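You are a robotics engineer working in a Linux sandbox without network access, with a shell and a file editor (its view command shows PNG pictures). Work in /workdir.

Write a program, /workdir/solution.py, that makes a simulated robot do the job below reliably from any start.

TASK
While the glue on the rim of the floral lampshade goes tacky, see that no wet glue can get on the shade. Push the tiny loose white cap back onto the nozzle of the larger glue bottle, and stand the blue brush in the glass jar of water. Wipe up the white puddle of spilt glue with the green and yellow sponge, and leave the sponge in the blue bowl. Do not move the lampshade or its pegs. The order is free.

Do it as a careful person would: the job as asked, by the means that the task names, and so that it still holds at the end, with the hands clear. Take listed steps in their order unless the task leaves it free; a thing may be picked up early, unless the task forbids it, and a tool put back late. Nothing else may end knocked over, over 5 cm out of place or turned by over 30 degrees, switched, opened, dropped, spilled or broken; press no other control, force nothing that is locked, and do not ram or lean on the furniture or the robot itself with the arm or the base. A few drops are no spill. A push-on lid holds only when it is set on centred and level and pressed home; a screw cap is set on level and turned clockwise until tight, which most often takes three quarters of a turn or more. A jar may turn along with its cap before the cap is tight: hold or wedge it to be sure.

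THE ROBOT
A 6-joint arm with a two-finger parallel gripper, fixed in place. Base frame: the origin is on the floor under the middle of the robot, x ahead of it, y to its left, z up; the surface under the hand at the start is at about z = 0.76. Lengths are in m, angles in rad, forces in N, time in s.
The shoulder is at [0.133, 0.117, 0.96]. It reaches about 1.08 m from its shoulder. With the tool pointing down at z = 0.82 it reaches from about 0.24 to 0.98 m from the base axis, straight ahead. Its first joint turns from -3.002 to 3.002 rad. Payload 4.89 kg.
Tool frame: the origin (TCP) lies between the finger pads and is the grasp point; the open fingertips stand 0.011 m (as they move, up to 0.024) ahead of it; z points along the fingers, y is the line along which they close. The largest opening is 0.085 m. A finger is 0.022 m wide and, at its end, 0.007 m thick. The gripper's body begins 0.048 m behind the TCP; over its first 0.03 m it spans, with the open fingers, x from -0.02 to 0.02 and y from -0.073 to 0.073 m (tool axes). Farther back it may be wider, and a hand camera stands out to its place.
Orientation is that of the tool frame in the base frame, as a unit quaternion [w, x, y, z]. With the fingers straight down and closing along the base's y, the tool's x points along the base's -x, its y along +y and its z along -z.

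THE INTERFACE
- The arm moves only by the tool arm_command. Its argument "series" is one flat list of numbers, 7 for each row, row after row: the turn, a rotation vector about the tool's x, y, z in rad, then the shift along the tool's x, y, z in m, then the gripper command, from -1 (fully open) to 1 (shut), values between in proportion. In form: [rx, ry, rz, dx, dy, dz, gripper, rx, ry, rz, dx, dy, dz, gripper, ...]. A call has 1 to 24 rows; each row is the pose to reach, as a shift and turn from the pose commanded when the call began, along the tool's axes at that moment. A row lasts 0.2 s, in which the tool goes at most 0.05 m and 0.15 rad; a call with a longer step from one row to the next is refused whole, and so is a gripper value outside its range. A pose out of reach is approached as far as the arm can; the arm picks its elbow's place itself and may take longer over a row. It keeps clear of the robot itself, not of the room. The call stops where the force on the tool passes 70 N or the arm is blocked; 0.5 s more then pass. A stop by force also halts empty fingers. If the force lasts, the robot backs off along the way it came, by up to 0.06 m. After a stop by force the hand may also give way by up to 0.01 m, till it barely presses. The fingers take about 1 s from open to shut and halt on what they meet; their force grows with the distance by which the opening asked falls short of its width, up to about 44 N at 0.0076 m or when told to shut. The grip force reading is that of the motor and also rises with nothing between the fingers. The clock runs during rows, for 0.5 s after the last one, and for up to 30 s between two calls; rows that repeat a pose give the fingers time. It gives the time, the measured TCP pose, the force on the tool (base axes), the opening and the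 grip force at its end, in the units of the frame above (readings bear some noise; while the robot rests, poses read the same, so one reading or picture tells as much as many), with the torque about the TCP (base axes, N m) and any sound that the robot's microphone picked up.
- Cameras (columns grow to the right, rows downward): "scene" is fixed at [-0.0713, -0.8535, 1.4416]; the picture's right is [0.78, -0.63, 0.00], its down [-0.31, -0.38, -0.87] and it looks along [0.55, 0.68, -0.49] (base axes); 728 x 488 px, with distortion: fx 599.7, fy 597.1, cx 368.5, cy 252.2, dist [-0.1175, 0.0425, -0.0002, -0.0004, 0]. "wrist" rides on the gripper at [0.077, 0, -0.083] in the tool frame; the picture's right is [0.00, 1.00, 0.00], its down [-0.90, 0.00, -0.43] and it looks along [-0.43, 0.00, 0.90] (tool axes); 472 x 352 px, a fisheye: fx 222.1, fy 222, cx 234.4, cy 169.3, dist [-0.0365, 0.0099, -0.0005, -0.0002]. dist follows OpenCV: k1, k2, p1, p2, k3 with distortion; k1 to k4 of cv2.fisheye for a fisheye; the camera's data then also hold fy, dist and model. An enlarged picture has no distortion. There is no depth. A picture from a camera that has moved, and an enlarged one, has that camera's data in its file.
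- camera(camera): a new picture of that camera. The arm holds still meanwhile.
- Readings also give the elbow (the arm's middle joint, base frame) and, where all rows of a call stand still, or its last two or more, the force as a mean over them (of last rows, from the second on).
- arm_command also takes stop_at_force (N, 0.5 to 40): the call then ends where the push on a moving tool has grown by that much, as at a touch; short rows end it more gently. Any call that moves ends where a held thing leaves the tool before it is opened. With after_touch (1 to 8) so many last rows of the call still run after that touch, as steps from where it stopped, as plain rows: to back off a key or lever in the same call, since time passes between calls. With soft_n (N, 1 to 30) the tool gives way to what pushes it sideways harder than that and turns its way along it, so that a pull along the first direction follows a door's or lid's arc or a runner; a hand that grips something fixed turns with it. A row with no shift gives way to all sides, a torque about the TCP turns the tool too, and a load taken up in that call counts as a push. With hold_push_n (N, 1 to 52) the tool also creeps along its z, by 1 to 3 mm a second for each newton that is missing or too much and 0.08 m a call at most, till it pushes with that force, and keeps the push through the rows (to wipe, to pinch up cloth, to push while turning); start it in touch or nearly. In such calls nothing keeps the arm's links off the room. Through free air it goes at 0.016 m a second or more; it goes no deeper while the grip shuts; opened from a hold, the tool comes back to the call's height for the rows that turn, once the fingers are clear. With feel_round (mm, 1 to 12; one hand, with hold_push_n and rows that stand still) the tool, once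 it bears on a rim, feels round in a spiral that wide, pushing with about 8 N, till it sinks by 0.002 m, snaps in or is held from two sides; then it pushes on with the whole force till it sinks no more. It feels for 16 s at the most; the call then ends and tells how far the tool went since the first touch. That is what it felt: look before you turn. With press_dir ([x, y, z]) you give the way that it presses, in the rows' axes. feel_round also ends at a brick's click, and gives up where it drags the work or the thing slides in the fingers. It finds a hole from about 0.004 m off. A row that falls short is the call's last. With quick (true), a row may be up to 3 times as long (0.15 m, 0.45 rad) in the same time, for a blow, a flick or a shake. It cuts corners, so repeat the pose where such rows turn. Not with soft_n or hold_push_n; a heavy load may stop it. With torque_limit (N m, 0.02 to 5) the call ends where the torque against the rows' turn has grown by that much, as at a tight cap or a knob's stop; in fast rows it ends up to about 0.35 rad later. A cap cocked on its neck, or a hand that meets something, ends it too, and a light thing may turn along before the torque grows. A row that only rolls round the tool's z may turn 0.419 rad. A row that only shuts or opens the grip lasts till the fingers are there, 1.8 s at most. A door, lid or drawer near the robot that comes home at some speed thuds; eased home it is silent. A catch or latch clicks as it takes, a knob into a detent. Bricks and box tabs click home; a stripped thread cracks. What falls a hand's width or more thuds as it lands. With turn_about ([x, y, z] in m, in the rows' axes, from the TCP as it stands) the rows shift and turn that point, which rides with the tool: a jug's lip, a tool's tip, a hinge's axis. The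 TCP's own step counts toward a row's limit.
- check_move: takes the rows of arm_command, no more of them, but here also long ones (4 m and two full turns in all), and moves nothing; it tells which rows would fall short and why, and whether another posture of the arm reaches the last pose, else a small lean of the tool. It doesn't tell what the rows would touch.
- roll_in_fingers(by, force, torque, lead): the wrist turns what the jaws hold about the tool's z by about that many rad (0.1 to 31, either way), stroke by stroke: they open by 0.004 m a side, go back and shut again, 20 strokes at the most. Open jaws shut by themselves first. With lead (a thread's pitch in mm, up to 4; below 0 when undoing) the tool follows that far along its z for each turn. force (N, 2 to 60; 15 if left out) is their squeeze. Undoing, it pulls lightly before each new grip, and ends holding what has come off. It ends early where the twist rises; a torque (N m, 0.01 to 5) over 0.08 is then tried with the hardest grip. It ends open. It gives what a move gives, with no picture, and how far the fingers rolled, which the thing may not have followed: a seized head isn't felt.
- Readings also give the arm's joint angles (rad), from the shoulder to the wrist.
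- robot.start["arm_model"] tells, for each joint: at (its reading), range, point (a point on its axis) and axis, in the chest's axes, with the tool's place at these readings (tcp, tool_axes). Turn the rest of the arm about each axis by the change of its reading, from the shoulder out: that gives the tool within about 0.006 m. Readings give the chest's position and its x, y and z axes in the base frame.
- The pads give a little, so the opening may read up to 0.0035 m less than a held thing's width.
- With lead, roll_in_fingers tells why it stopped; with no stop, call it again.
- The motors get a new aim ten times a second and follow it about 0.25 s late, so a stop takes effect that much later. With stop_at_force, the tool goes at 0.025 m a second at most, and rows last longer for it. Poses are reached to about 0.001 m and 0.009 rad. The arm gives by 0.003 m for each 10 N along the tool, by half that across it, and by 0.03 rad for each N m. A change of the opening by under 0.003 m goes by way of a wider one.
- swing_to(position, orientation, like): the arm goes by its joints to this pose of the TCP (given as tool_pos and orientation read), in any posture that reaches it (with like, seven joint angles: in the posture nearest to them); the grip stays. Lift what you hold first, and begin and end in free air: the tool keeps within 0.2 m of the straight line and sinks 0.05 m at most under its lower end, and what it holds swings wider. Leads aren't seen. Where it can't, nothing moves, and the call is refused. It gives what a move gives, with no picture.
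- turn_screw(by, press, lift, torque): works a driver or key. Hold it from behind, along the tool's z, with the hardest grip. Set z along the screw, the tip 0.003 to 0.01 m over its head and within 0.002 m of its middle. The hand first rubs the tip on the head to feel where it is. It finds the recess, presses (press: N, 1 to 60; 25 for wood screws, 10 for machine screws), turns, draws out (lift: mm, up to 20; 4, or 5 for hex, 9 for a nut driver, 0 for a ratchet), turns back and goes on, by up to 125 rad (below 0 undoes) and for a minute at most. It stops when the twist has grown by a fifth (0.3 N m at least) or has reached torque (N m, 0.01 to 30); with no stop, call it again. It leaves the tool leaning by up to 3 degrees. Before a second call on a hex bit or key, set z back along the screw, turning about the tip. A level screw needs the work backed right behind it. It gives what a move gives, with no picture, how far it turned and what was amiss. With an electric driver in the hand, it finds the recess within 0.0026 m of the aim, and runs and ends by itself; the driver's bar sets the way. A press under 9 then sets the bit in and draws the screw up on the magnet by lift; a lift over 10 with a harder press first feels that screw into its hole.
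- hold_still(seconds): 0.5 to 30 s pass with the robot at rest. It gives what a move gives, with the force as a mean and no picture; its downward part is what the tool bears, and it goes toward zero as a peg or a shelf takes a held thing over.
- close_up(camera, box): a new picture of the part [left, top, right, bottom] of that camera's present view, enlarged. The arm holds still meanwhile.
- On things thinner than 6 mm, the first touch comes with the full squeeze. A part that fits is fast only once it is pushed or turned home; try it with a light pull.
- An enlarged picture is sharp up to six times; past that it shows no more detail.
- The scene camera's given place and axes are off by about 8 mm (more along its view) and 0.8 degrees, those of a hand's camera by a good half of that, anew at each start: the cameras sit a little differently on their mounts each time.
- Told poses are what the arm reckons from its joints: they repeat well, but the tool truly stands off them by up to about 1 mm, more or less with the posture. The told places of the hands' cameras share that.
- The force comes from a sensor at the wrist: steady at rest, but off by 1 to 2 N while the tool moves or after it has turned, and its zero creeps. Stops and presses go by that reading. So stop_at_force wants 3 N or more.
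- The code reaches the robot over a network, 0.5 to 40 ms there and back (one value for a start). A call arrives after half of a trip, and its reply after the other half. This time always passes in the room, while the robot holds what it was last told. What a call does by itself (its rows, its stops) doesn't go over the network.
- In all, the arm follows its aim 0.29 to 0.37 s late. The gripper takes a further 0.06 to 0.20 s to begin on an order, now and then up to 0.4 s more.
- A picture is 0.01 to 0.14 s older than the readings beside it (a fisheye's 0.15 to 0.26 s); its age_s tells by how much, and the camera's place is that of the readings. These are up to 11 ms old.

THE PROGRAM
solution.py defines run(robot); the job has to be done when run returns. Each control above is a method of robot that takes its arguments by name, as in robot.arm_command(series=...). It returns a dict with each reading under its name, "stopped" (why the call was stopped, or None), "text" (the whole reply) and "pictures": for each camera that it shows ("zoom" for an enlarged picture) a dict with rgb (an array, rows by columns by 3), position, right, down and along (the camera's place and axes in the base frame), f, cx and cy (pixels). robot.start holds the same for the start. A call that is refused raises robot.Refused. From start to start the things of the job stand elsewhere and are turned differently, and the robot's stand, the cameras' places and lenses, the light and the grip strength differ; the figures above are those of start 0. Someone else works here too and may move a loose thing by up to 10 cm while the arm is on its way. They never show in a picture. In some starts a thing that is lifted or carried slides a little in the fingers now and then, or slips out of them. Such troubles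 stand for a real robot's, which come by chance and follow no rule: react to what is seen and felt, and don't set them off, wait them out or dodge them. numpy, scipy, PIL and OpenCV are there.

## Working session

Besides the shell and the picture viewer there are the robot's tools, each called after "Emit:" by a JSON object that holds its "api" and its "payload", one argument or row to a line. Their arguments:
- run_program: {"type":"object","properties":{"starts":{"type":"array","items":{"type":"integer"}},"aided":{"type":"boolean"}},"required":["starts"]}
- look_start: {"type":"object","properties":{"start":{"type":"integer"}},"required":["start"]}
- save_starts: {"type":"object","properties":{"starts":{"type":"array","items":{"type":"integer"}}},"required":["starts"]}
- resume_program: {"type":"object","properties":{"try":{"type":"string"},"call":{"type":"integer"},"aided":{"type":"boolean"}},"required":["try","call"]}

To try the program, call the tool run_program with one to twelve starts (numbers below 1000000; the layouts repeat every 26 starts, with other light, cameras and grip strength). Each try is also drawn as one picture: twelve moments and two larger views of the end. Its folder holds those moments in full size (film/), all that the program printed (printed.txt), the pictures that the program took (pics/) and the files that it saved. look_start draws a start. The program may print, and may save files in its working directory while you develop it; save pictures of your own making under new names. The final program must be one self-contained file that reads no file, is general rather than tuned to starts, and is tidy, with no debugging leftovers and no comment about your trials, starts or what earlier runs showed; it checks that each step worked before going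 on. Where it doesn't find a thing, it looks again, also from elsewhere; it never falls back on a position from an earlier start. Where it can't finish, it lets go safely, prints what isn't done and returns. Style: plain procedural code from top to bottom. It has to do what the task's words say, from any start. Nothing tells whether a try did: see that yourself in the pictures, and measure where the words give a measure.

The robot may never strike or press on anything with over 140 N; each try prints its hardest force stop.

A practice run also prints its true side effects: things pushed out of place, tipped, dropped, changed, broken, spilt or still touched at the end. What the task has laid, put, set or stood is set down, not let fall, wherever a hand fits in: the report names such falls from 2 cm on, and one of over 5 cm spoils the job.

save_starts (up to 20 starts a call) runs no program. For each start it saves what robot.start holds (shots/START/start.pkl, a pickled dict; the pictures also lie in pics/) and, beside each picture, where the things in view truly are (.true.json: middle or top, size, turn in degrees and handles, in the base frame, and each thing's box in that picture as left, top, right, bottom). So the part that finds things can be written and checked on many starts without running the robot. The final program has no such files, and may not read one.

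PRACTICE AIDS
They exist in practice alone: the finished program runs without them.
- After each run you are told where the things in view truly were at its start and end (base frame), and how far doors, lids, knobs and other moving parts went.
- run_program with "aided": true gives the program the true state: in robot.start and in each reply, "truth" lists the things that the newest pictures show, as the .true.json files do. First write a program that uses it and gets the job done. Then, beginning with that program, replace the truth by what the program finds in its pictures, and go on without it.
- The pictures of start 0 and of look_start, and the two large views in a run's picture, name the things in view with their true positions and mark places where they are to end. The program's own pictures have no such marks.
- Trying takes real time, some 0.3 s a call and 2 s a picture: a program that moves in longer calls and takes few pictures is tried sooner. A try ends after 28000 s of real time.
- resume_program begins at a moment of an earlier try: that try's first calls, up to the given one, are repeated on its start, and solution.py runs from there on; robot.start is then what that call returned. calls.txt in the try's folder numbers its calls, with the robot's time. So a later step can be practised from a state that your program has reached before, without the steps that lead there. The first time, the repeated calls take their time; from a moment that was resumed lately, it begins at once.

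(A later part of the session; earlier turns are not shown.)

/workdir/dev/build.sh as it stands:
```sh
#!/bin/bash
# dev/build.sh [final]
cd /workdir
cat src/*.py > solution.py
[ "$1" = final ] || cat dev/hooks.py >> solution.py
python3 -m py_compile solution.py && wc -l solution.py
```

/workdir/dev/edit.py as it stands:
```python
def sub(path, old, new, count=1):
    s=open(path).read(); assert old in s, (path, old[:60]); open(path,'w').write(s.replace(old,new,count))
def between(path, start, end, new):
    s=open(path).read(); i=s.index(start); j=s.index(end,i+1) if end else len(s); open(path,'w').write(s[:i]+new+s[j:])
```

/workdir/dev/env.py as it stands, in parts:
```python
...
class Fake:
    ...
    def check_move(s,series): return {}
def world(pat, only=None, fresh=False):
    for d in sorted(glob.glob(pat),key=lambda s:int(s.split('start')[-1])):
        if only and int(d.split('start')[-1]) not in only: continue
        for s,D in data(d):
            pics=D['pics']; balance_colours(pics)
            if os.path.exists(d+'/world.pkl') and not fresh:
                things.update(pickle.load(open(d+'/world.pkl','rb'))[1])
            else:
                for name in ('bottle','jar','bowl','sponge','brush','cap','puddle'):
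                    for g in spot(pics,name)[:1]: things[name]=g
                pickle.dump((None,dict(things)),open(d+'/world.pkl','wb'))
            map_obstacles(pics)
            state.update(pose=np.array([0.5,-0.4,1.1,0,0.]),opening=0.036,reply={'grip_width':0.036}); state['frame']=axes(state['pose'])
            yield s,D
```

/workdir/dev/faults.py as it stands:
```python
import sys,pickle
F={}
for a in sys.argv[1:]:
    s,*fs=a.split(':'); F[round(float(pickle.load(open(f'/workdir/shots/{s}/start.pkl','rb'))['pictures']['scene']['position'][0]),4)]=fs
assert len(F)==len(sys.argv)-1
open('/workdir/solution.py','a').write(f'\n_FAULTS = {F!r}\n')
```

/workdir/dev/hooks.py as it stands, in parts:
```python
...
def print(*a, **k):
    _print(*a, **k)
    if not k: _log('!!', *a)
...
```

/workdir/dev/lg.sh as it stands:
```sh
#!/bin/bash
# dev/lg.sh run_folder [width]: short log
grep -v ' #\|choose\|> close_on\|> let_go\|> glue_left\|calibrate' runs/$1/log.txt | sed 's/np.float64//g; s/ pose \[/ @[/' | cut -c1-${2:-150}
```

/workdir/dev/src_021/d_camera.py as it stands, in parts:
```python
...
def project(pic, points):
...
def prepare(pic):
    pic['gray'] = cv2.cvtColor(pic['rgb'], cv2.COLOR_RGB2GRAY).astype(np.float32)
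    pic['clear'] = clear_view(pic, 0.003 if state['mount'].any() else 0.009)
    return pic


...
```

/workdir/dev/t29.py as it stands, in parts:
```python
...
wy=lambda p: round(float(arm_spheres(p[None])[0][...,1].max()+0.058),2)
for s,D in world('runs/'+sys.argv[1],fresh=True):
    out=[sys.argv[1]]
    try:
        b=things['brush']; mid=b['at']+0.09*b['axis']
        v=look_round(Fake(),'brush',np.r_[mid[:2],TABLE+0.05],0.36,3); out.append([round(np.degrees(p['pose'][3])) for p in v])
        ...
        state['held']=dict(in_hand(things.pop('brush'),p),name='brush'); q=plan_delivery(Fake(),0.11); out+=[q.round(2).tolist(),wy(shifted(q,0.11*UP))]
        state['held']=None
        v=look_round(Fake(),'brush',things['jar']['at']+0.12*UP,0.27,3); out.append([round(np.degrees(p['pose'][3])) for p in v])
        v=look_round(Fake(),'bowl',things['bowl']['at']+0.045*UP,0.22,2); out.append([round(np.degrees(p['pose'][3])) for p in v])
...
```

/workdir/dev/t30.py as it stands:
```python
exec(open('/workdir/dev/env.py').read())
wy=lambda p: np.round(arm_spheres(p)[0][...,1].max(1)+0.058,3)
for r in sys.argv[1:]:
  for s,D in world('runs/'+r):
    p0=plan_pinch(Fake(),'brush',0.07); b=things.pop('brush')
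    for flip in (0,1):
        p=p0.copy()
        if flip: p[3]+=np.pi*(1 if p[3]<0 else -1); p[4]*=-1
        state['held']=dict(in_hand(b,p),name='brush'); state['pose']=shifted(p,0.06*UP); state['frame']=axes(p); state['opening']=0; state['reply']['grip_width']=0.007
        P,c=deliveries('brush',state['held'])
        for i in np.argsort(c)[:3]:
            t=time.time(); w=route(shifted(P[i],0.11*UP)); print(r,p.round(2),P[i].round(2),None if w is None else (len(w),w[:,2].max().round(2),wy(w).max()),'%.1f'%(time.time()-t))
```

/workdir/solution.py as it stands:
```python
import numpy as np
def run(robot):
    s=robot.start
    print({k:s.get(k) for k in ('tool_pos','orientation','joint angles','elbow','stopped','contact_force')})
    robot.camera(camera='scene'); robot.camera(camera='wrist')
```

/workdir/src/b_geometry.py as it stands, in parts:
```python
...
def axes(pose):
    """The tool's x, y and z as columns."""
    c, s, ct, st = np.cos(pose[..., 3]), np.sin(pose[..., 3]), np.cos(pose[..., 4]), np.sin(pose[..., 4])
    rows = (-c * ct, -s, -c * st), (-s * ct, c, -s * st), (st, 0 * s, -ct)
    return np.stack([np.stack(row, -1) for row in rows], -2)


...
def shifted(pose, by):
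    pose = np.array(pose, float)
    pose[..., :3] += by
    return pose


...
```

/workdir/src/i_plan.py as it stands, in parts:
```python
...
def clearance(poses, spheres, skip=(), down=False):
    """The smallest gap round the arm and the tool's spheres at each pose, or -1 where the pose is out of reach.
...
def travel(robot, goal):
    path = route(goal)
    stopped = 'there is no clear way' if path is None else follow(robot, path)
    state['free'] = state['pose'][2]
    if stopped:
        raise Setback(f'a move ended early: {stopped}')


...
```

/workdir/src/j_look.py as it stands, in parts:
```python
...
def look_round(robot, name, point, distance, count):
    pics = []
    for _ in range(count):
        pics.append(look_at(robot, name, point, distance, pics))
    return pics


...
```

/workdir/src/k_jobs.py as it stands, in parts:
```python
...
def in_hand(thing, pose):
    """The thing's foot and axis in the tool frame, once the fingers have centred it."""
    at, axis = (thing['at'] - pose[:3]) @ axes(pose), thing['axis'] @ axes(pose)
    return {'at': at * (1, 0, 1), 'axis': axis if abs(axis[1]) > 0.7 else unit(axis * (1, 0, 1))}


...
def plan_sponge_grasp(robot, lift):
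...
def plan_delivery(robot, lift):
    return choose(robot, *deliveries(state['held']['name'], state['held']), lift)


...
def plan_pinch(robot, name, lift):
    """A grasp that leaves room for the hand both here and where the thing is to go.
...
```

```bash
cd /workdir; python3 - <<'E'
import sys; sys.path.insert(0,'dev')
from edit import *
between('src/i_plan.py','    ways = [[start, goal]]','    ends = clearance(','''    ways = [[start, goal]]
    for height in np.arange(max(start[2], goal[2]), 1.3, 0.03):
        first, second = ([np.r_[place, height, pose[3:]] for place in (pose[:2], 0.88 * pose[:2], (pose[:2] + MIDDLE) / 2)]
                         for pose in (start, goal))
        middle = [np.r_[MIDDLE, height, pose[3], 0] for pose in (start, goal)]
        ways += [[start, a, b, goal] for a in first for b in second]
        ways += [[start, a, *middle, second[0], goal] for a in first]
''')
between('src/i_plan.py',"    return np.where((gaps > 0.002) & arm_spheres","\n\ndef choose","""    free = gaps > 0.002
    free[free] = clearance(shifted(poses[free], lift * UP), spheres, skip, down=True) > 0.002
    return np.where(free, 200 * (0.025 - np.minimum(gaps, 0.025)), np.inf)
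""")
E
OMP_NUM_THREADS=1 python3 dev/t30.py 019_start3 019_start24 018_start2
```

```text
019_start3 [ 0.3  -0.19  0.79  1.69  0.17] [ 0.55 -0.27  0.89 -2.62 -1.4 ] (56, np.float64(1.03), np.float64(0.227)) 0.3
019_start3 [ 0.3  -0.19  0.79  1.69  0.17] [ 0.52 -0.3   0.89  1.05 -1.4 ] (22, np.float64(1.03), np.float64(0.227)) 0.1
019_start3 [ 0.3  -0.19  0.79  1.69  0.17] [ 0.53 -0.26  0.89 -1.31 -1.4 ] (35, np.float64(1.03), np.float64(0.247)) 0.1
019_start3 [ 0.3  -0.19  0.79 -1.45 -0.17] [ 0.53 -0.3   0.89 -1.57  1.4 ] (21, np.float64(1.03), np.float64(0.227)) 0.1
019_start3 [ 0.3  -0.19  0.79 -1.45 -0.17] [ 0.54 -0.3   0.89 -1.31  1.4 ] (21, np.float64(1.03), np.float64(0.227)) 0.1
019_start3 [ 0.3  -0.19  0.79 -1.45 -0.17] [ 0.55 -0.29  0.89 -0.79  1.4 ] (23, np.float64(1.03), np.float64(0.227)) 0.1
019_start24 [ 0.3  -0.21  0.79  1.73  0.17] [ 0.52 -0.29  0.89 -2.62 -1.4 ] (56, np.float64(1.03), np.float64(0.222)) 0.3
019_start24 [ 0.3  -0.21  0.79  1.73  0.17] [ 0.49 -0.32  0.89  1.05 -1.4 ] (21, np.float64(1.03), np.float64(0.222)) 0.1
019_start24 [ 0.3  -0.21  0.79  1.73  0.17] [ 0.49 -0.32  0.89  0.79 -1.4 ] (23, np.float64(1.03), np.float64(0.222)) 0.1
019_start24 [ 0.3  -0.21  0.79 -1.42 -0.17] [ 0.5  -0.32  0.89 -1.57  1.4 ] (21, np.float64(1.03), np.float64(0.222)) 0.1
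019_start24 [ 0.3  -0.21  0.79 -1.42 -0.17] [ 0.5  -0.32  0.89 -1.83  1.4 ] (21, np.float64(1.03), np.float64(0.222)) 0.1
019_start24 [ 0.3  -0.21  0.79 -1.42 -0.17] [ 0.49 -0.32  0.89 -2.09  1.4 ] (22, np.float64(1.03), np.float64(0.222)) 0.1
018_start2 [ 0.4  -0.16  0.79 -3.07  0.52] [ 0.61 -0.3   0.9  -2.88 -1.05] (22, np.float64(1.04), np.float64(0.218)) 0.1
018_start2 [ 0.4  -0.16  0.79 -3.07  0.52] [ 0.58 -0.29  0.9  -1.31 -1.05] (28, np.float64(1.04), np.float64(0.218)) 0.1
018_start2 [ 0.4  -0.16  0.79 -3.07  0.52] [ 0.57 -0.29  0.9  -0.79 -1.05] (31, np.float64(1.04), np.float64(0.218)) 0.1
018_start2 [ 0.4  -0.16  0.79  0.07 -0.52] [ 0.57 -0.3   0.9  -3.4   1.05] (39, np.float64(1.04), np.float64(0.218)) 0.1
018_start2 [ 0.4  -0.16  0.79  0.07 -0.52] [ 0.56 -0.31  0.9  -3.14  1.05] (37, np.float64(1.04), np.float64(0.218)) 0.1
018_start2 [ 0.4  -0.16  0.79  0.07 -0.52] [ 0.57 -0.3   0.9  -3.67  1.05] (41, np.float64(1.04), np.float64(0.218)) 0.1
```

```bash
cd /workdir; python3 - <<'E'
import sys; sys.path.insert(0,'dev')
from edit import *
sub('src/i_plan.py',"""    state['free'] = state['pose'][2]
    if stopped:
""","""    state['free'] = state['pose'][2]
    if stopped:
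        state['failed'].append(goal)
""")
sub('dev/t29.py',"fresh=True","fresh=False")
sub('dev/t29.py',"        b=things['brush']; mid","""        state['opening']=0.076; p=plan_sponge_grasp(Fake(),0.1); travel(0,shifted(p,0.1*UP)); state['opening']=0.036
        look_round(Fake(),'bottle',things['bottle']['at']+0.16*UP,0.24,2)
        p=plan_pinch(Fake(),'cap',0.07); travel(0,shifted(p,0.06*UP)); state['held']=dict(in_hand(things.pop('cap'),p),name='cap'); q=plan_delivery(Fake(),0.045); out+=[p[3:].round(2).tolist(),q.round(2).tolist()]; travel(0,shifted(q,0.06*UP)); state['held']=None
        b=things['brush']; mid""")
sub('dev/t29.py',"        state['held']=None\n        v=","        state['held']=None; travel(0,shifted(q,0.11*UP))\n        v=")
E
time (cat dev/all26.txt | OMP_NUM_THREADS=1 OPENBLAS_NUM_THREADS=1 xargs -P 2 -n1 python3 dev/t29.py | sed 's/, /,/g')
```

```text
016_start52 [0.26,0.0] [0.75,-0.21,0.95,0.26,0.0] [45,-120,-210] [-210,-105] [0.38,-0.18,0.79,-0.38,0.7] 0.08 [0.54,-0.26,0.9,-0.26,-0.87] 0.14 [-15,-120,-195] [-195,-90]
017_start1 [0.26,0.0] [0.85,-0.17,0.95,-0.79,0.0] [-120,-210,15] [45,-105] [0.29,-0.18,0.79,-2.29,0.7] 0.11 [0.73,-0.26,0.9,-1.83,-0.87] 0.12 [-105,0,105] [90,-15]
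018_start2 [0.52,0.0] [0.77,-0.4,0.95,0.52,0.0] [30,-75,-180] [-180,-75] [0.4,-0.16,0.79,-3.07,0.52] 0.18 [0.61,-0.3,0.9,-2.88,-1.05] 0.03 [-165,-60,45] [45,-60]
019_start3 [0.26,-0.17] [0.78,-0.35,0.95,0.26,-0.17] [30,-135,-225] [-225,-120] [0.3,-0.19,0.79,1.69,0.17] 0.23 [0.52,-0.3,0.89,1.05,-1.4] -0.1 [60,-45,-150] [-150,-45]
017_start4 [0.0,-0.35] [0.74,-0.56,0.95,0.0,-0.35] [15,-90,-195] [-195,-90] [0.5,-0.21,0.79,-1.3,0.17] 0.09 [0.55,-0.32,0.89,-2.62,-1.4] 0.05 [-150,-45,60] [-15,-120]
017_start5 [0.26,0.0] [0.89,-0.11,0.95,-0.52,0.0] [-15,-120,-210] [-210,-105] [0.4,-0.25,0.79,1.9,0.7] 0.07 [0.59,-0.23,0.9,1.83,-0.87] -0.02 [105,0,-105] [-105,-210]
018_start6 [0.26,-0.17] [0.81,-0.22,0.95,-0.79,-0.17] [15,-105,-210] [-210,-105] [0.35,-0.3,0.79,-1.7,0.7] -0.03 [0.49,-0.24,0.9,-1.57,-0.87] 0.18 [-90,-195,15] [15,-90]
018_start7 [0.26,0.0] [0.77,-0.37,0.95,0.26,0.0] [15,-120,-225] [-225,-120] [0.28,-0.32,0.79,-2.55,0.7] 0.01 [0.56,-0.21,0.9,-2.62,-0.87] 0.12 [-150,-45,60] [60,-45]
021_start8 [0.26,-0.35] [0.91,-0.18,0.95,-1.05,-0.35] [-75,-180,30] [30,-75] [0.45,-0.13,0.79,1.43,0.7] 0.17 [0.59,-0.26,0.9,1.31,-0.87] -0.0 [75,-30,-135] [-135,-30]
021_start9 [0.26,0.0] [0.75,-0.22,0.95,0.26,0.0] [15,-90,-195] [-195,-90] [0.32,-0.44,0.79,-0.96,0.52] -0.09 [0.55,-0.25,0.9,-1.05,-1.05] 0.13 [-60,-165,45] [45,-60]
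017_start10 [-1.57,-0.52] [0.7,-0.54,0.95,-1.57,-0.52] [-105,-210,45] [45,-75] [0.4,-0.17,0.79,-0.08,0.7] 0.1 [0.52,-0.28,0.9,0.0,-0.87] 0.12 [0,-105,-210] [-195,-90]
019_start11 [-1.83,0.0] [0.67,-0.33,0.95,-1.83,0.0] [-105,-210,0] [0,-105] [0.29,-0.38,0.79,1.46,0.7] -0.0 [0.56,-0.34,0.9,1.57,-0.87] -0.08 [90,-15,-120] [-120,-15]
019_start12 [-0.79,0.0] [0.76,-0.31,0.95,-0.26,0.0] [-15,-120,-225] [-225,-120] [0.3,-0.55,0.79,-1.8,0.7] -0.22 [0.54,-0.32,0.9,-1.83,-0.87] 0.13 [-105,-210,0] [0,-105]
019_start13 [0.26,0.0] [0.75,-0.24,0.95,0.26,0.0] [45,-60,-165] [-165,-60] [0.47,-0.1,0.79,0.32,0.7] 0.14 [0.54,-0.27,0.9,0.26,-0.87] 0.11 [15,-90,-195] [-165,-60]
019_start14 [-2.62,0.0] [0.74,-0.34,0.95,-3.4,0.0] [-195,-90,15] [15,-90] [0.32,-0.33,0.79,-4.0,0.7] -0.02 [0.58,-0.26,0.9,-2.62,-0.87] 0.09 [-150,-45,60] [60,-45]
019_start15 [0.26,0.0] [0.77,-0.42,0.95,0.26,0.0] [30,-105,-210] [-210,-105] [0.42,-0.2,0.79,0.33,0.7] 0.11 [0.54,-0.32,0.9,0.26,-0.87] 0.07 [15,-90,-195] [-195,-90]
020_start16 [-0.52,-0.17] [0.71,-0.53,0.95,-0.52,-0.17] [0,-105,-210] [-210,-105] [0.4,-0.2,0.79,1.91,0.7] 0.1 [0.57,-0.29,0.9,1.83,-0.87] -0.05 [105,0,-105] [-105,-210]
020_start17 [0.26,-0.17] [0.81,-0.48,0.95,0.26,-0.17] [30,-75,-180] [-180,-75] [0.47,-0.19,0.79,-0.66,0.35] 0.09 [0.58,-0.19,0.89,-0.79,-1.22] 0.12 [-45,-150,60] [45,-60]
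020_start18 [0.26,0.0] [0.72,-0.33,0.95,0.26,0.0] [15,-90,-195] [-195,-90] [0.38,-0.4,0.79,-1.95,0.7] -0.1 [0.56,-0.25,0.9,-1.83,-0.87] 0.15 [-105,0,105] [90,-15]
020_start19 [0.26,0.0] [0.72,-0.34,0.95,0.0,0.0] [30,-120,-225] [-225,-120] [0.32,-0.26,0.79,-1.78,0.7] 0.0 [0.52,-0.25,0.9,-1.83,-0.87] 0.16 [-105,-210,0] [0,-105]
020_start20 [-1.05,0.0] [0.75,-0.36,0.95,-1.05,0.0] [-60,-165,45] [45,-60] [0.45,-0.26,0.79,1.88,0.7] 0.08 [0.57,-0.29,0.9,1.83,-0.87] -0.05 [105,0,-105] [-105,-210]
020_start21 [0.26,0.0] [0.71,-0.34,0.95,0.26,0.0] [15,-150,-240] [-240,-135] [0.25,-0.3,0.79,-1.25,0.7] -0.03 [0.5,-0.25,0.9,-1.31,-0.87] 0.17 [-75,-180,30] [30,-75]
017_start22 [-1.05,-0.52] [0.72,-0.5,0.95,-1.05,-0.52] [-75,-180,45] [45,-60] [0.47,-0.13,0.79,0.35,0.7] 0.13 [0.54,-0.28,0.9,0.26,-0.87] 0.11 [15,-90,-195] [-195,-90]
023_start127 [0.26,-0.35] [0.78,-0.43,0.95,0.26,-0.35] [30,-90,-195] [-195,-90] [0.37,-0.25,0.79,-1.98,0.7] 0.02 [0.6,-0.3,0.9,-2.09,-0.87] 0.12 [-120,-15,90] [90,-15]
019_start24 [-1.83,-0.52] [0.62,-0.55,0.95,-1.83,-0.52] [-135,-225,15] [15,-90] [0.3,-0.21,0.79,1.73,0.17] 0.22 [0.49,-0.32,0.89,1.05,-1.4] -0.11 [60,-45,-150] [-150,-45]
021_start25 [-0.52,-0.52] [0.79,-0.52,0.95,-0.52,-0.52] [0,-105,-210] [-210,-105] [0.37,-0.25,0.79,1.3,0.7] 0.12 [0.6,-0.34,0.9,1.31,-0.87] -0.07 [75,-30,-135] [-135,-240]
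real	2m9.901s
user	3m37.952s
sys	0m29.266s
```

```bash
cd /workdir; dev/build.sh; S=skip,wipe_puddle,leave_sponge; python3 dev/faults.py 12:$S,stand_brush:place,cap,brush_jar,0.047,0.01,0.035,0,0 14:$S,cap_bottle:place,brush,double-sided_tape_roll,-0.01,0,0.06,0,0 15:$S,cap_bottle:place,brush,brush_jar,0,0,0.125,0,0 11:$S,cap_bottle:place,brush,water_bowl,0,0,0.085,0,0 23:$S,cap_bottle:drop,brush,pinch,0.9; tail -2 solution.py | cut -c1-300
```

```text
1413 solution.py

_FAULTS = {0.9037: ['skip,wipe_puddle,leave_sponge,stand_brush', 'place,cap,brush_jar,0.047,0.01,0.035,0,0'], 0.9731: ['skip,wipe_puddle,leave_sponge,cap_bottle', 'place,brush,double-sided_tape_roll,-0.01,0,0.06,0,0'], 0.2043: ['skip,wipe_puddle,leave_sponge,cap_bottle', 'place,brush,brush_jar,0,0,0
```

Emit:
{"api": "run_program", "payload": {
  "starts": [12,14,15,11,23,8],
  "aided": true
}}

```text
start 12: the program ran to its end; ended at 804 s after 661 calls; force stops 0; side effects: sponge was laid on the spill, not wiped over it; picture: runs/027_start12/film.png
truly, at the start (base frame, m): glue nozzle middle [0.759, -0.31, 0.919], turned -130.0 degrees; glue brush middle [0.309, -0.513, 0.764], turned 76.0 degrees; brush jar middle [0.535, -0.344, 0.805], turned 172.0 degrees; sponge middle [0.712, -0.558, 0.776]; water bowl middle [0.392, -0.746, 0.783], turned -17.0 degrees
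truly, at the end (base frame, m): glue nozzle middle [0.759, -0.31, 0.919], turned -130.0 degrees; glue brush middle [0.309, -0.513, 0.764], turned 76.0 degrees; brush jar middle [0.535, -0.344, 0.805], turned 172.0 degrees; sponge middle [0.712, -0.558, 0.776]; water bowl middle [0.392, -0.746, 0.783], turned -17.0 degrees; nozzle cap middle [0.759, -0.31, 0.934], turned -151.0 degrees; large glue bottle middle [0.759, -0.31, 0.834], turned -130.0 degrees; tucking tool middle [0.636, -0.381, 0.765], turned -65.0 degrees; double-sided tape roll middle [0.65, -0.18, 0.766], turned -90.0 degrees; clothes peg middle [0.757, -0.639, 0.91], turned 17.0 degrees; kit box lid middle [0.922, -0.389, 0.914], turned to 0.0 degrees (shut 0.0, open 170.0)
truly, parts that move: kit box lid turns from 0 (shut) to 170 (open) degrees: 0 at the start, 0 to 0 on the way, 0 at the end; peg lever turns from 0 (shut) to 15 (open) degrees: 7.3 at the start, 7.3 to 7.3 on the way, 7.3 at the end; peg lever turns from 0 (shut) to 15 (open) degrees: 7.3 at the start, 7.3 to 7.3 on the way, 7.3 at the end; peg lever turns from 0 (shut) to 15 (open) degrees: 7.3 at the start, 7.3 to 7.3 on the way, 7.3 at the end; peg lever turns from 0 (shut) to 15 (open) degrees: 7.3 at the start, 7.3 to 7.3 on the way, 7.3 at the end; peg lever turns from 0 (shut) to 15 (open) degrees: -0 at the start, -0 to -0 on the way, -0 at the end; lamp switch turns from -11 (shut) to 11 (open) degrees: -11 at the start, -11 to -11 on the way, -11 at the end; peg lever turns from 0 (shut) to 15 (open) degrees: 7.3 at the start, -0 to 7.3 on the way, 7.3 at the end
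Setback: a move ended early: the thing has left the fingers
Setback: the cap was not found
Setback: the cap was not found
All done.

start 14: the program ran to its end; ended at 966 s after 886 calls; force stops 0; side effects: sponge was laid on the spill, not wiped over it; picture: runs/027_start14/film.png
truly, at the start (base frame, m): glue nozzle middle [0.745, -0.338, 0.919], turned 18.0 degrees; glue brush middle [0.349, -0.361, 0.764], turned -49.0 degrees; brush jar middle [0.56, -0.27, 0.805], turned -90.0 degrees; sponge middle [0.558, -0.496, 0.776]; water bowl middle [0.352, -0.64, 0.783], turned 10.0 degrees; light bulb middle [0.865, 0.1, 1.087], turned -90.0 degrees; shade ring middle [0.865, 0.1, 1.03], turned -90.0 degrees; lining panel middle [0.635, 0.0, 0.76], turned -86.0 degrees; double-sided tape roll middle [0.65, -0.18, 0.766], turned -90.0 degrees; swing tag middle [0.61, 0.19, 0.76], turned -10.0 degrees; lamp switch middle [0.815, 0.1, 0.796], turned to -11.0 degrees (shut -11.0, open 11.0)
truly, at the end (base frame, m): glue nozzle middle [0.745, -0.338, 0.919], turned 18.0 degrees; glue brush middle [0.642, -0.181, 0.776], turned -180.0 degrees; brush jar middle [0.56, -0.27, 0.805], turned -90.0 degrees; sponge middle [0.558, -0.496, 0.776]; water bowl middle [0.352, -0.64, 0.783], turned 10.0 degrees; large glue bottle middle [0.745, -0.338, 0.834], turned 18.0 degrees; tucking tool middle [0.636, -0.381, 0.765], turned -65.0 degrees; nozzle cap middle [0.7, -0.45, 0.774], turned -90.0 degrees; double-sided tape roll middle [0.65, -0.18, 0.766], turned -90.0 degrees; clothes peg middle [0.757, -0.639, 0.91], turned 17.0 degrees; kit box lid middle [0.922, -0.389, 0.914], turned to 0.0 degrees (shut 0.0, open 170.0)
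truly, parts that move: lamp switch turns from -11 (shut) to 11 (open) degrees: -11 at the start, -11 to -11 on the way, -11 at the end; kit box lid turns from 0 (shut) to 170 (open) degrees: 0 at the start, 0 to 0 on the way, 0 at the end; peg lever turns from 0 (shut) to 15 (open) degrees: 7.3 at the start, 7.3 to 7.3 on the way, 7.3 at the end; peg lever turns from 0 (shut) to 15 (open) degrees: 7.3 at the start, 7.3 to 7.3 on the way, 7.3 at the end; peg lever turns from 0 (shut) to 15 (open) degrees: 7.3 at the start, 7.3 to 7.3 on the way, 7.3 at the end; peg lever turns from 0 (shut) to 15 (open) degrees: -0 at the start, -0 to -0 on the way, -0 at the end; peg lever turns from 0 (shut) to 15 (open) degrees: -0 at the start, -0 to -0 on the way, -0 at the end; peg lever turns from 0 (shut) to 15 (open) degrees: 7.3 at the start, 7.3 to 7.3 on the way, 7.3 at the end
Setback: a move ended early: the thing has left the fingers
Setback: the brush was not found
Setback: the brush was not found
Setback: the brush was not found
Setback: the brush was not found
Setback: the brush was not found
Setback: the brush was not found
Setback: the brush was not found
Not done: standing the brush in the jar

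start 15: the program ran to its end; ended at 334 s after 256 calls; force stops 0; side effects: sponge was laid on the spill, not wiped over it; picture: runs/027_start15/film.png
truly, at the start (base frame, m): glue nozzle middle [0.771, -0.423, 0.919], turned 42.0 degrees; glue brush middle [0.382, -0.215, 0.764], turned -160.0 degrees; brush jar middle [0.56, -0.32, 0.805], turned -90.0 degrees; sponge middle [0.57, -0.53, 0.776]; water bowl middle [0.367, -0.562, 0.783], turned 53.0 degrees
truly, at the end (base frame, m): glue nozzle middle [0.771, -0.423, 0.919], turned 42.0 degrees; glue brush middle [0.552, -0.301, 0.846], turned -73.0 degrees; brush jar middle [0.56, -0.32, 0.805], turned -90.0 degrees; sponge middle [0.57, -0.53, 0.776]; water bowl middle [0.367, -0.562, 0.783], turned 53.0 degrees; large glue bottle middle [0.771, -0.423, 0.834], turned 42.0 degrees; tucking tool middle [0.636, -0.431, 0.765], turned -65.0 degrees; double-sided tape roll middle [0.65, -0.23, 0.766], turned -90.0 degrees; nozzle cap middle [0.7, -0.5, 0.774], turned -90.0 degrees
truly, parts that move: peg lever turns from 0 (shut) to 15 (open) degrees: 7.3 at the start, 7.3 to 7.3 on the way, 7.3 at the end; peg lever turns from 0 (shut) to 15 (open) degrees: 7.3 at the start, 7.3 to 7.3 on the way, 7.3 at the end; peg lever turns from 0 (shut) to 15 (open) degrees: 7.3 at the start, 7.3 to 7.3 on the way, 7.3 at the end; peg lever turns from 0 (shut) to 15 (open) degrees: 7.3 at the start, 7.3 to 7.3 on the way, 7.3 at the end; kit box lid turns from 0 (shut) to 170 (open) degrees: 0 at the start, 0 to 0 on the way, 0 at the end; peg lever turns from 0 (shut) to 15 (open) degrees: 7.3 at the start, 7.3 to 7.3 on the way, 7.3 at the end; lamp switch turns from -11 (shut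) to 11 (open) degrees: -11 at the start, -11 to -11 on the way, -11 at the end; ink pad lid turns from 0 (shut) to 115 (open) degrees: -0 at the start, -0 to -0 on the way, -0 at the end
Setback: the brush is not where it was
Setback: a move ended early: the thing has left the fingers
All done.

start 11: the program ran to its end; ended at 965 s after 903 calls; force stops 0; side effects: sponge was laid on the spill, not wiped over it; picture: runs/027_start11/film.png
truly, at the start (base frame, m): glue nozzle middle [0.674, -0.331, 0.919], turned 95.0 degrees; glue brush middle [0.288, -0.423, 0.764], turned -96.0 degrees; brush jar middle [0.56, -0.32, 0.805], turned -90.0 degrees; sponge middle [0.538, -0.551, 0.776]; water bowl middle [0.441, -0.771, 0.783], turned 136.0 degrees; tucking tool middle [0.636, -0.431, 0.765], turned -65.0 degrees; large glue bottle middle [0.674, -0.331, 0.834], turned 95.0 degrees
truly, at the end (base frame, m): glue nozzle middle [0.674, -0.331, 0.919], turned 95.0 degrees; glue brush middle [0.445, -0.769, 0.81], turned -149.0 degrees; brush jar middle [0.56, -0.32, 0.805], turned -90.0 degrees; sponge middle [0.538, -0.551, 0.776]; water bowl middle [0.441, -0.771, 0.783], turned 135.0 degrees; large glue bottle middle [0.674, -0.331, 0.834], turned 95.0 degrees; tucking tool middle [0.636, -0.431, 0.765], turned -65.0 degrees; double-sided tape roll middle [0.65, -0.23, 0.766], turned -90.0 degrees; nozzle cap middle [0.7, -0.5, 0.774], turned -90.0 degrees
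truly, parts that move: peg lever turns from 0 (shut) to 15 (open) degrees: 7.3 at the start, 7.3 to 7.3 on the way, 7.3 at the end; peg lever turns from 0 (shut) to 15 (open) degrees: 7.3 at the start, 7.3 to 7.3 on the way, 7.3 at the end; peg lever turns from 0 (shut) to 15 (open) degrees: 7.3 at the start, 7.3 to 7.3 on the way, 7.3 at the end; kit box lid turns from 0 (shut) to 170 (open) degrees: 0 at the start, 0 to 0 on the way, 0 at the end; peg lever turns from 0 (shut) to 15 (open) degrees: 7.3 at the start, 7.3 to 7.3 on the way, 7.3 at the end; lamp switch turns from -11 (shut) to 11 (open) degrees: -11 at the start, -11 to -11 on the way, -11 at the end; peg lever turns from 0 (shut) to 15 (open) degrees: -0 at the start, -0 to -0 on the way, -0 at the end; peg lever turns from 0 (shut) to 15 (open) degrees: -0 at the start, -0 to -0 on the way, -0 at the end
Setback: a move ended early: the thing has left the fingers
Setback: the brush was not found
Setback: the brush was not found
Setback: the brush was not found
Setback: the brush was not found
Setback: the brush was not found
Setback: the brush was not found
Setback: the brush was not found
Not done: standing the brush in the jar

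start 23: the program ran to its end; ended at 172 s after 131 calls; force stops 0; side effects: sponge was laid on the spill, not wiped over it; picture: runs/027_start23/film.png
truly, at the start (base frame, m): glue nozzle middle [0.791, -0.431, 0.919], turned 74.0 degrees; glue brush middle [0.383, -0.207, 0.764], turned 66.0 degrees; brush jar middle [0.59, -0.314, 0.805], turned 31.0 degrees; sponge middle [0.62, -0.53, 0.776]; water bowl middle [0.425, -0.582, 0.783], turned 124.0 degrees
truly, at the end (base frame, m): glue nozzle middle [0.791, -0.431, 0.919], turned 74.0 degrees; glue brush middle [0.601, -0.297, 0.846], turned -118.0 degrees; brush jar middle [0.59, -0.314, 0.805], turned 31.0 degrees; sponge middle [0.62, -0.53, 0.776]; water bowl middle [0.425, -0.582, 0.783], turned 124.0 degrees; large glue bottle middle [0.791, -0.431, 0.834], turned 74.0 degrees; tucking tool middle [0.686, -0.432, 0.765], turned -65.0 degrees; double-sided tape roll middle [0.7, -0.23, 0.766], turned -90.0 degrees
truly, parts that move: peg lever turns from 0 (shut) to 15 (open) degrees: 7.3 at the start, 7.3 to 7.3 on the way, 7.3 at the end; kit box lid turns from 0 (shut) to 170 (open) degrees: 0 at the start, 0 to 0 on the way, 0 at the end; peg lever turns from 0 (shut) to 15 (open) degrees: 7.3 at the start, 7.3 to 7.3 on the way, 7.3 at the end; peg lever turns from 0 (shut) to 15 (open) degrees: 7.3 at the start, 7.3 to 7.3 on the way, 7.3 at the end; peg lever turns from 0 (shut) to 15 (open) degrees: 7.3 at the start, 7.3 to 7.3 on the way, 7.3 at the end; lamp switch turns from -11 (shut) to 11 (open) degrees: -11 at the start, -11 to -11 on the way, -11 at the end
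All done.

start 8: the program ran to its end; ended at 310 s after 232 calls; force stops 0; side effects: none; picture: runs/027_start8/film.png
truly, at the start (base frame, m): glue nozzle middle [0.913, -0.19, 0.919], turned 113.0 degrees; glue brush middle [0.442, -0.173, 0.764], turned -97.0 degrees; brush jar middle [0.599, -0.235, 0.805], turned -2.0 degrees; sponge middle [0.62, -0.48, 0.776]; water bowl middle [0.407, -0.462, 0.783], turned -171.0 degrees
truly, at the end (base frame, m): glue nozzle middle [0.913, -0.19, 0.919], turned 113.0 degrees; glue brush middle [0.598, -0.215, 0.846], turned -90.0 degrees; brush jar middle [0.599, -0.235, 0.805], turned -2.0 degrees; sponge middle [0.407, -0.463, 0.79]; water bowl middle [0.407, -0.462, 0.783], turned -171.0 degrees; tucking tool middle [0.686, -0.382, 0.765], turned -65.0 degrees; double-sided tape roll middle [0.7, -0.18, 0.766], turned -90.0 degrees
truly, parts that move: peg lever turns from 0 (shut) to 15 (open) degrees: 7.3 at the start, 7.3 to 7.3 on the way, 7.3 at the end; peg lever turns from 0 (shut) to 15 (open) degrees: 7.3 at the start, 7.3 to 7.3 on the way, 7.3 at the end; peg lever turns from 0 (shut) to 15 (open) degrees: -0 at the start, -0 to -0 on the way, -0 at the end; peg lever turns from 0 (shut) to 15 (open) degrees: 7.3 at the start, -0 to 7.3 on the way, 7.3 at the end; peg lever turns from 0 (shut) to 15 (open) degrees: 7.3 at the start, 7.3 to 7.3 on the way, 7.3 at the end; kit box lid turns from 0 (shut) to 170 (open) degrees: 0 at the start, 0 to 0 on the way, 0 at the end; lamp switch turns from -11 (shut) to 11 (open) degrees: -11 at the start, -11 to -11 on the way, -11 at the end; peg lever turns from 0 (shut) to 15 (open) degrees: -0 at the start, -0 to -0 on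 the way, -0 at the end
All done.
```

```bash
cd /workdir; dev/lg.sh 027_start12 130 | grep -v "> measure\|> confirm" | sed -n '8,60p'; echo ======; dev/lg.sh 027_start14 130 | grep -v "> confirm" | sed -n '5,30p';  echo ======; dev/lg.sh 027_start11 130 | grep -v "> confirm" | sed -n '5,26p'
```

```text
 138.6 > recover
 142.3 > cap_bottle
 151.2 refine bottle 2 True [0.59 0.81] err [-0.5, -0.2] @[0.77, -0.3, 1.08, -2.09, -0.35] cpu 0.6
 153.0 > search cap
 182.2 refine cap 2 False [0.51 0.2  0.47 0.47 0.51 0.51 0.51 0.43 0.32] err [54.2, 192.9, -6.5] @[0.63, -0.21, 0.9, 1.57, -0.7] c
 191.8 refine cap 2 False [0.4  0.35 0.35 0.35 0.42 0.41 0.24 0.36 0.29] err [10.0, 44.4, -6.5] @[0.63, -0.3, 0.91, -0.26, 0.0] cp
 207.6 refine cap 2 False [0.21 0.33 0.15 0.32 0.2  0.31 0.36 0.37 0.56 0.37] err [196.9, 4.8, -6.5] @[0.78, -0.26, 0.9, -1.57, -0
 320.4 refine cap 2 False [0.46 0.17 0.2  0.36 0.36 0.46 0.46 0.46 0.43] err [-255.0, -107.2, -6.5] @[0.26, -0.42, 0.9, -0.26, -0.
 331.9 refine cap 2 False [0.46 0.28 0.4  0.4  0.4  0.4  0.46 0.47 0.38] err [42.8, -428.7, -6.5] @[0.63, -0.75, 0.92, -1.83, -0.3
 339.9 refine cap 2 False [0.62 0.21 0.52 0.4  0.62 0.62 0.62 0.5  0.38] err [338.6, -246.0, -6.5] @[0.88, -0.52, 0.9, -1.05, -0.7
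 339.9 !! Setback: the cap was not found
 339.9 > recover
 343.7 > cap_bottle
 354.1 refine bottle 2 True [0.85 0.86] err [-0.2, -0.2] @[0.76, -0.33, 1.08, 1.57, -0.35] cpu 0.7
 354.1 > search cap
 383.8 refine cap 2 False [0.58 0.32 0.4  0.38 0.46 0.42 0.58 0.58 0.46] err [10.7, 43.9, -6.5] @[0.62, -0.32, 0.91, -0.79, 0.0] c
 393.8 refine cap 2 False [0.17 0.19 0.31 0.33 0.33 0.21 0.14 0.09 0.34] err [232.0, -134.5, -6.5] @[0.78, -0.49, 0.91, -2.62, 0.0
 404.8 refine cap 2 False [0.28 0.22 0.28 0.28 0.3  0.3  0.16 0.16 0.2 ] err [4.0, -218.9, -6.5] @[0.58, -0.54, 0.92, -0.79, -0.35
 521.4 refine cap 2 False [0.46 0.17 0.36 0.35 0.35 0.47 0.47 0.47 0.43] err [-254.4, -107.1, -6.5] @[0.26, -0.42, 0.9, -0.26, -0.
 533.8 refine cap 2 False [0.58 0.39 0.47 0.46 0.47 0.48 0.58 0.58 0.39] err [43.7, -427.2, -6.5] @[0.63, -0.75, 0.92, -1.83, -0.3
 544.8 refine cap 2 False [0.6  0.18 0.43 0.3  0.38 0.6  0.6  0.44 0.36] err [338.5, -245.9, -6.5] @[0.86, -0.54, 0.9, -0.52, -0.7
 544.8 !! Setback: the cap was not found
 544.8 > recover
 549.8 > cap_bottle
 559.6 refine bottle 2 True [0.85 0.86] err [-0.5, 0.2] @[0.76, -0.33, 1.08, 1.57, -0.35] cpu 1.2
 559.6 > search cap
 593.1 refine cap 2 False [0.42 0.32 0.39 0.38 0.45 0.4  0.57 0.57 0.47] err [10.1, 43.3, -6.5] @[0.62, -0.32, 0.91, -0.79, 0.0] c
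 602.5 refine cap 2 False [0.09 0.22 0.09 0.11 0.09 0.11 0.11 0.11 0.15] err [266.0, 119.2, -6.5] @[0.78, -0.21, 0.9, 0.0, -0.7] c
 615.0 refine cap 2 False [0.39 0.24 0.39 0.39 0.31 0.38 0.33 0.39 0.37] err [227.3, -138.7, -6.5] @[0.79, -0.51, 0.91, -2.09, 0.0
 736.8 refine cap 2 False [0.44 0.19 0.33 0.35 0.39 0.44 0.44 0.44 0.45] err [-254.5, -106.8, -6.5] @[0.26, -0.42, 0.9, -0.26, -0.
 747.9 refine cap 2 False [0.57 0.38 0.48 0.47 0.48 0.48 0.57 0.57 0.41] err [43.1, -429.1, -6.5] @[0.63, -0.75, 0.92, -1.83, -0.3
 759.2 refine cap 2 True [0.82 0.82 0.32 0.33 0.43 0.43 0.41 0.32 0.8  0.87] err [0.3, -0.8, 0.5] @[0.6, -0.34, 0.93, -3.67, -0.35
 765.1 refine cap 1 True [0.84] err [0.6, -1.3, 0.5] @[0.59, -0.33, 0.86, -2.88, -0.17] cpu 0.4
 771.5 refine cap 1 True [0.7] err [0.6, -1.5, 0.5] @[0.59, -0.33, 0.79, -2.88, -0.17] cpu 0.3
 784.8     in hand cap off [0.3, -0.3, -0.2] tilt 0 yaw -151.0 hand [75.0, -10.0] n 646
 784.8 refine bottle 1 True [0.85] err [-1.1, 0.2] @[0.76, -0.31, 0.99, 1.31, -0.17] cpu 0.3
 804.3 !! All done.
======
 118.0    short row 4 (row 4: the arm would meet the robot's body; short by 0.07 m and 0.0 rad; another posture of the arm reaches
 128.2 refine brush 1 True [0.94] err [0.6, -2.6, 1.0] @[0.32, -0.33, 0.79, -4.0, 0.52] cpu 0.4
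 146.5 FAULT ['place', 'brush', 'double-sided_tape_roll', '-0.01', '0', '0.06', '0', '0'] [ 0.68 -0.18  0.84  0.    0.52]
 146.5 !! Setback: a move ended early: the thing has left the fingers
 146.5 > recover
 150.2 > stand_brush
 150.2 > brush_in_jar
 166.9 < brush_in_jar (False, False) cpu 0.5
 168.4 > search brush
 262.5 !! Setback: the brush was not found
 262.5 > recover
 267.7 > stand_brush
 267.7 > brush_in_jar
 280.1 < brush_in_jar (np.False_, False) cpu 0.5
 280.1 > search brush
 375.3 !! Setback: the brush was not found
 375.3 > recover
 381.0 > stand_brush
 381.0 > brush_in_jar
 393.5 < brush_in_jar (np.False_, False) cpu 0.7
 393.5 > search brush
 490.3 !! Setback: the brush was not found
 490.3 > recover
 496.2 > stand_brush
 496.2 > brush_in_jar
 508.7 < brush_in_jar (np.False_, False) cpu 0.7
======
 140.7 FAULT ['place', 'brush', 'water_bowl', '0', '0', '0.085', '0', '0'] [ 0.49 -0.74  0.87  0.52  0.7 ]
 140.7 !! Setback: a move ended early: the thing has left the fingers
 140.7 > recover
 144.4 > stand_brush
 144.4 > brush_in_jar
 157.2 < brush_in_jar (False, False) cpu 0.5
 158.4 > search brush
 251.9 !! Setback: the brush was not found
 251.9 > recover
 257.9 > stand_brush
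 257.9 > brush_in_jar
 270.4 < brush_in_jar (False, False) cpu 0.7
 270.4 > search brush
 363.6 !! Setback: the brush was not found
 363.6 > recover
 368.1 > stand_brush
 368.1 > brush_in_jar
 380.6 < brush_in_jar (False, False) cpu 0.6
 380.6 > search brush
 393.2 > measure brush
 402.5 refine brush 2 False [0.24] err [-21.9, 65.2, -33.4] @[0.41, -0.7, 1.01, -0.52, -0.35] cpu 0.7
 481.9 !! Setback: the brush was not found
```

```bash
cd /workdir; cat > dev/t31.py <<'E'
exec(open('/workdir/dev/env.py').read())
ims=[]
for r,t0 in (('027_start12','nozzle cap'),('027_start14','glue brush'),('027_start11','glue brush')):
  for s,D in world('runs/'+r):
    ph=[prepare(dict(p)) for p in D['photos']]
    c=np.array(D['photos'][-8 if s==12 else -1]['truth'][t0]['centre'])
    aim=[np.linalg.norm(p['pose'][:3]+axes(p['pose'])@(0.04,0,0.36-0.083)-np.r_[c[:2],TABLE+0.05]) for p in ph]
    idx=[i for i,a in enumerate(aim) if a<0.12 and abs(ph[i]['pose'][2]-1.16)>0.001]; print(s,c,idx,[round(aim[i],2) for i in idx])
    row=[]
    for i in idx[:4]:
        u=project(ph[i],c); x,y=np.clip(u.astype(int),80,(392,272)); row.append(cv2.resize(ph[i]['rgb'][y-80:y+80,x-80:x+80],(400,400),interpolation=cv2.INTER_CUBIC))
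    ims.append(np.hstack(row))
cv2.imwrite('dev/m.png',np.vstack(ims)[...,::-1])
E
python3 dev/t31.py
```

```text
12 [ 0.583 -0.333  0.774] [6, 7, 8, 51, 52, 53, 96, 97, 98, 128] [np.float64(0.0), np.float64(0.0), np.float64(0.0), np.float64(0.0), np.float64(0.0), np.float64(0.0), np.float64(0.0), np.float64(0.0), np.float64(0.0), np.float64(0.11)]
14 [ 0.642 -0.181  0.776] [2, 3, 5, 6, 7, 37, 38, 39, 40, 41, 43, 71, 72, 73, 74, 75, 77, 105, 106, 107, 108, 109, 111, 139, 140, 141, 142, 143, 173, 174, 175, 176, 177, 179, 207, 208, 209, 210, 211, 212, 213] [np.float64(0.1), np.float64(0.11), np.float64(0.09), np.float64(0.09), np.float64(0.09), np.float64(0.09), np.float64(0.12), np.float64(0.09), np.float64(0.09), np.float64(0.09), np.float64(0.11), np.float64(0.09), np.float64(0.12), np.float64(0.09), np.float64(0.09), np.float64(0.09), np.float64(0.11), np.float64(0.09), np.float64(0.12), np.float64(0.09), np.float64(0.09), np.float64(0.09), np.float64(0.11), np.float64(0.09), np.float64(0.12), np.float64(0.09), np.float64(0.09), np.float64(0.09), np.float64(0.09), np.float64(0.12), np.float64(0.09), np.float64(0.09), np.float64(0.09), np.float64(0.11), np.float64(0.09), np.float64(0.12), np.float64(0.09), np.float64(0.09), np.float64(0.09), np.float64(0.12), np.float64(0.11)]
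11 [ 0.445 -0.769  0.81 ] [5, 6, 7, 39, 40, 41, 73, 74, 75, 76, 77, 109, 110, 111, 143, 144, 145, 177, 178, 179, 180, 181, 213, 214, 215] [np.float64(0.1), np.float64(0.1), np.float64(0.1), np.float64(0.1), np.float64(0.1), np.float64(0.09), np.float64(0.1), np.float64(0.1), np.float64(0.1), np.float64(0.1), np.float64(0.09), np.float64(0.1), np.float64(0.1), np.float64(0.1), np.float64(0.09), np.float64(0.1), np.float64(0.1), np.float64(0.09), np.float64(0.1), np.float64(0.1), np.float64(0.09), np.float64(0.08), np.float64(0.09), np.float64(0.09), np.float64(0.09)]
```

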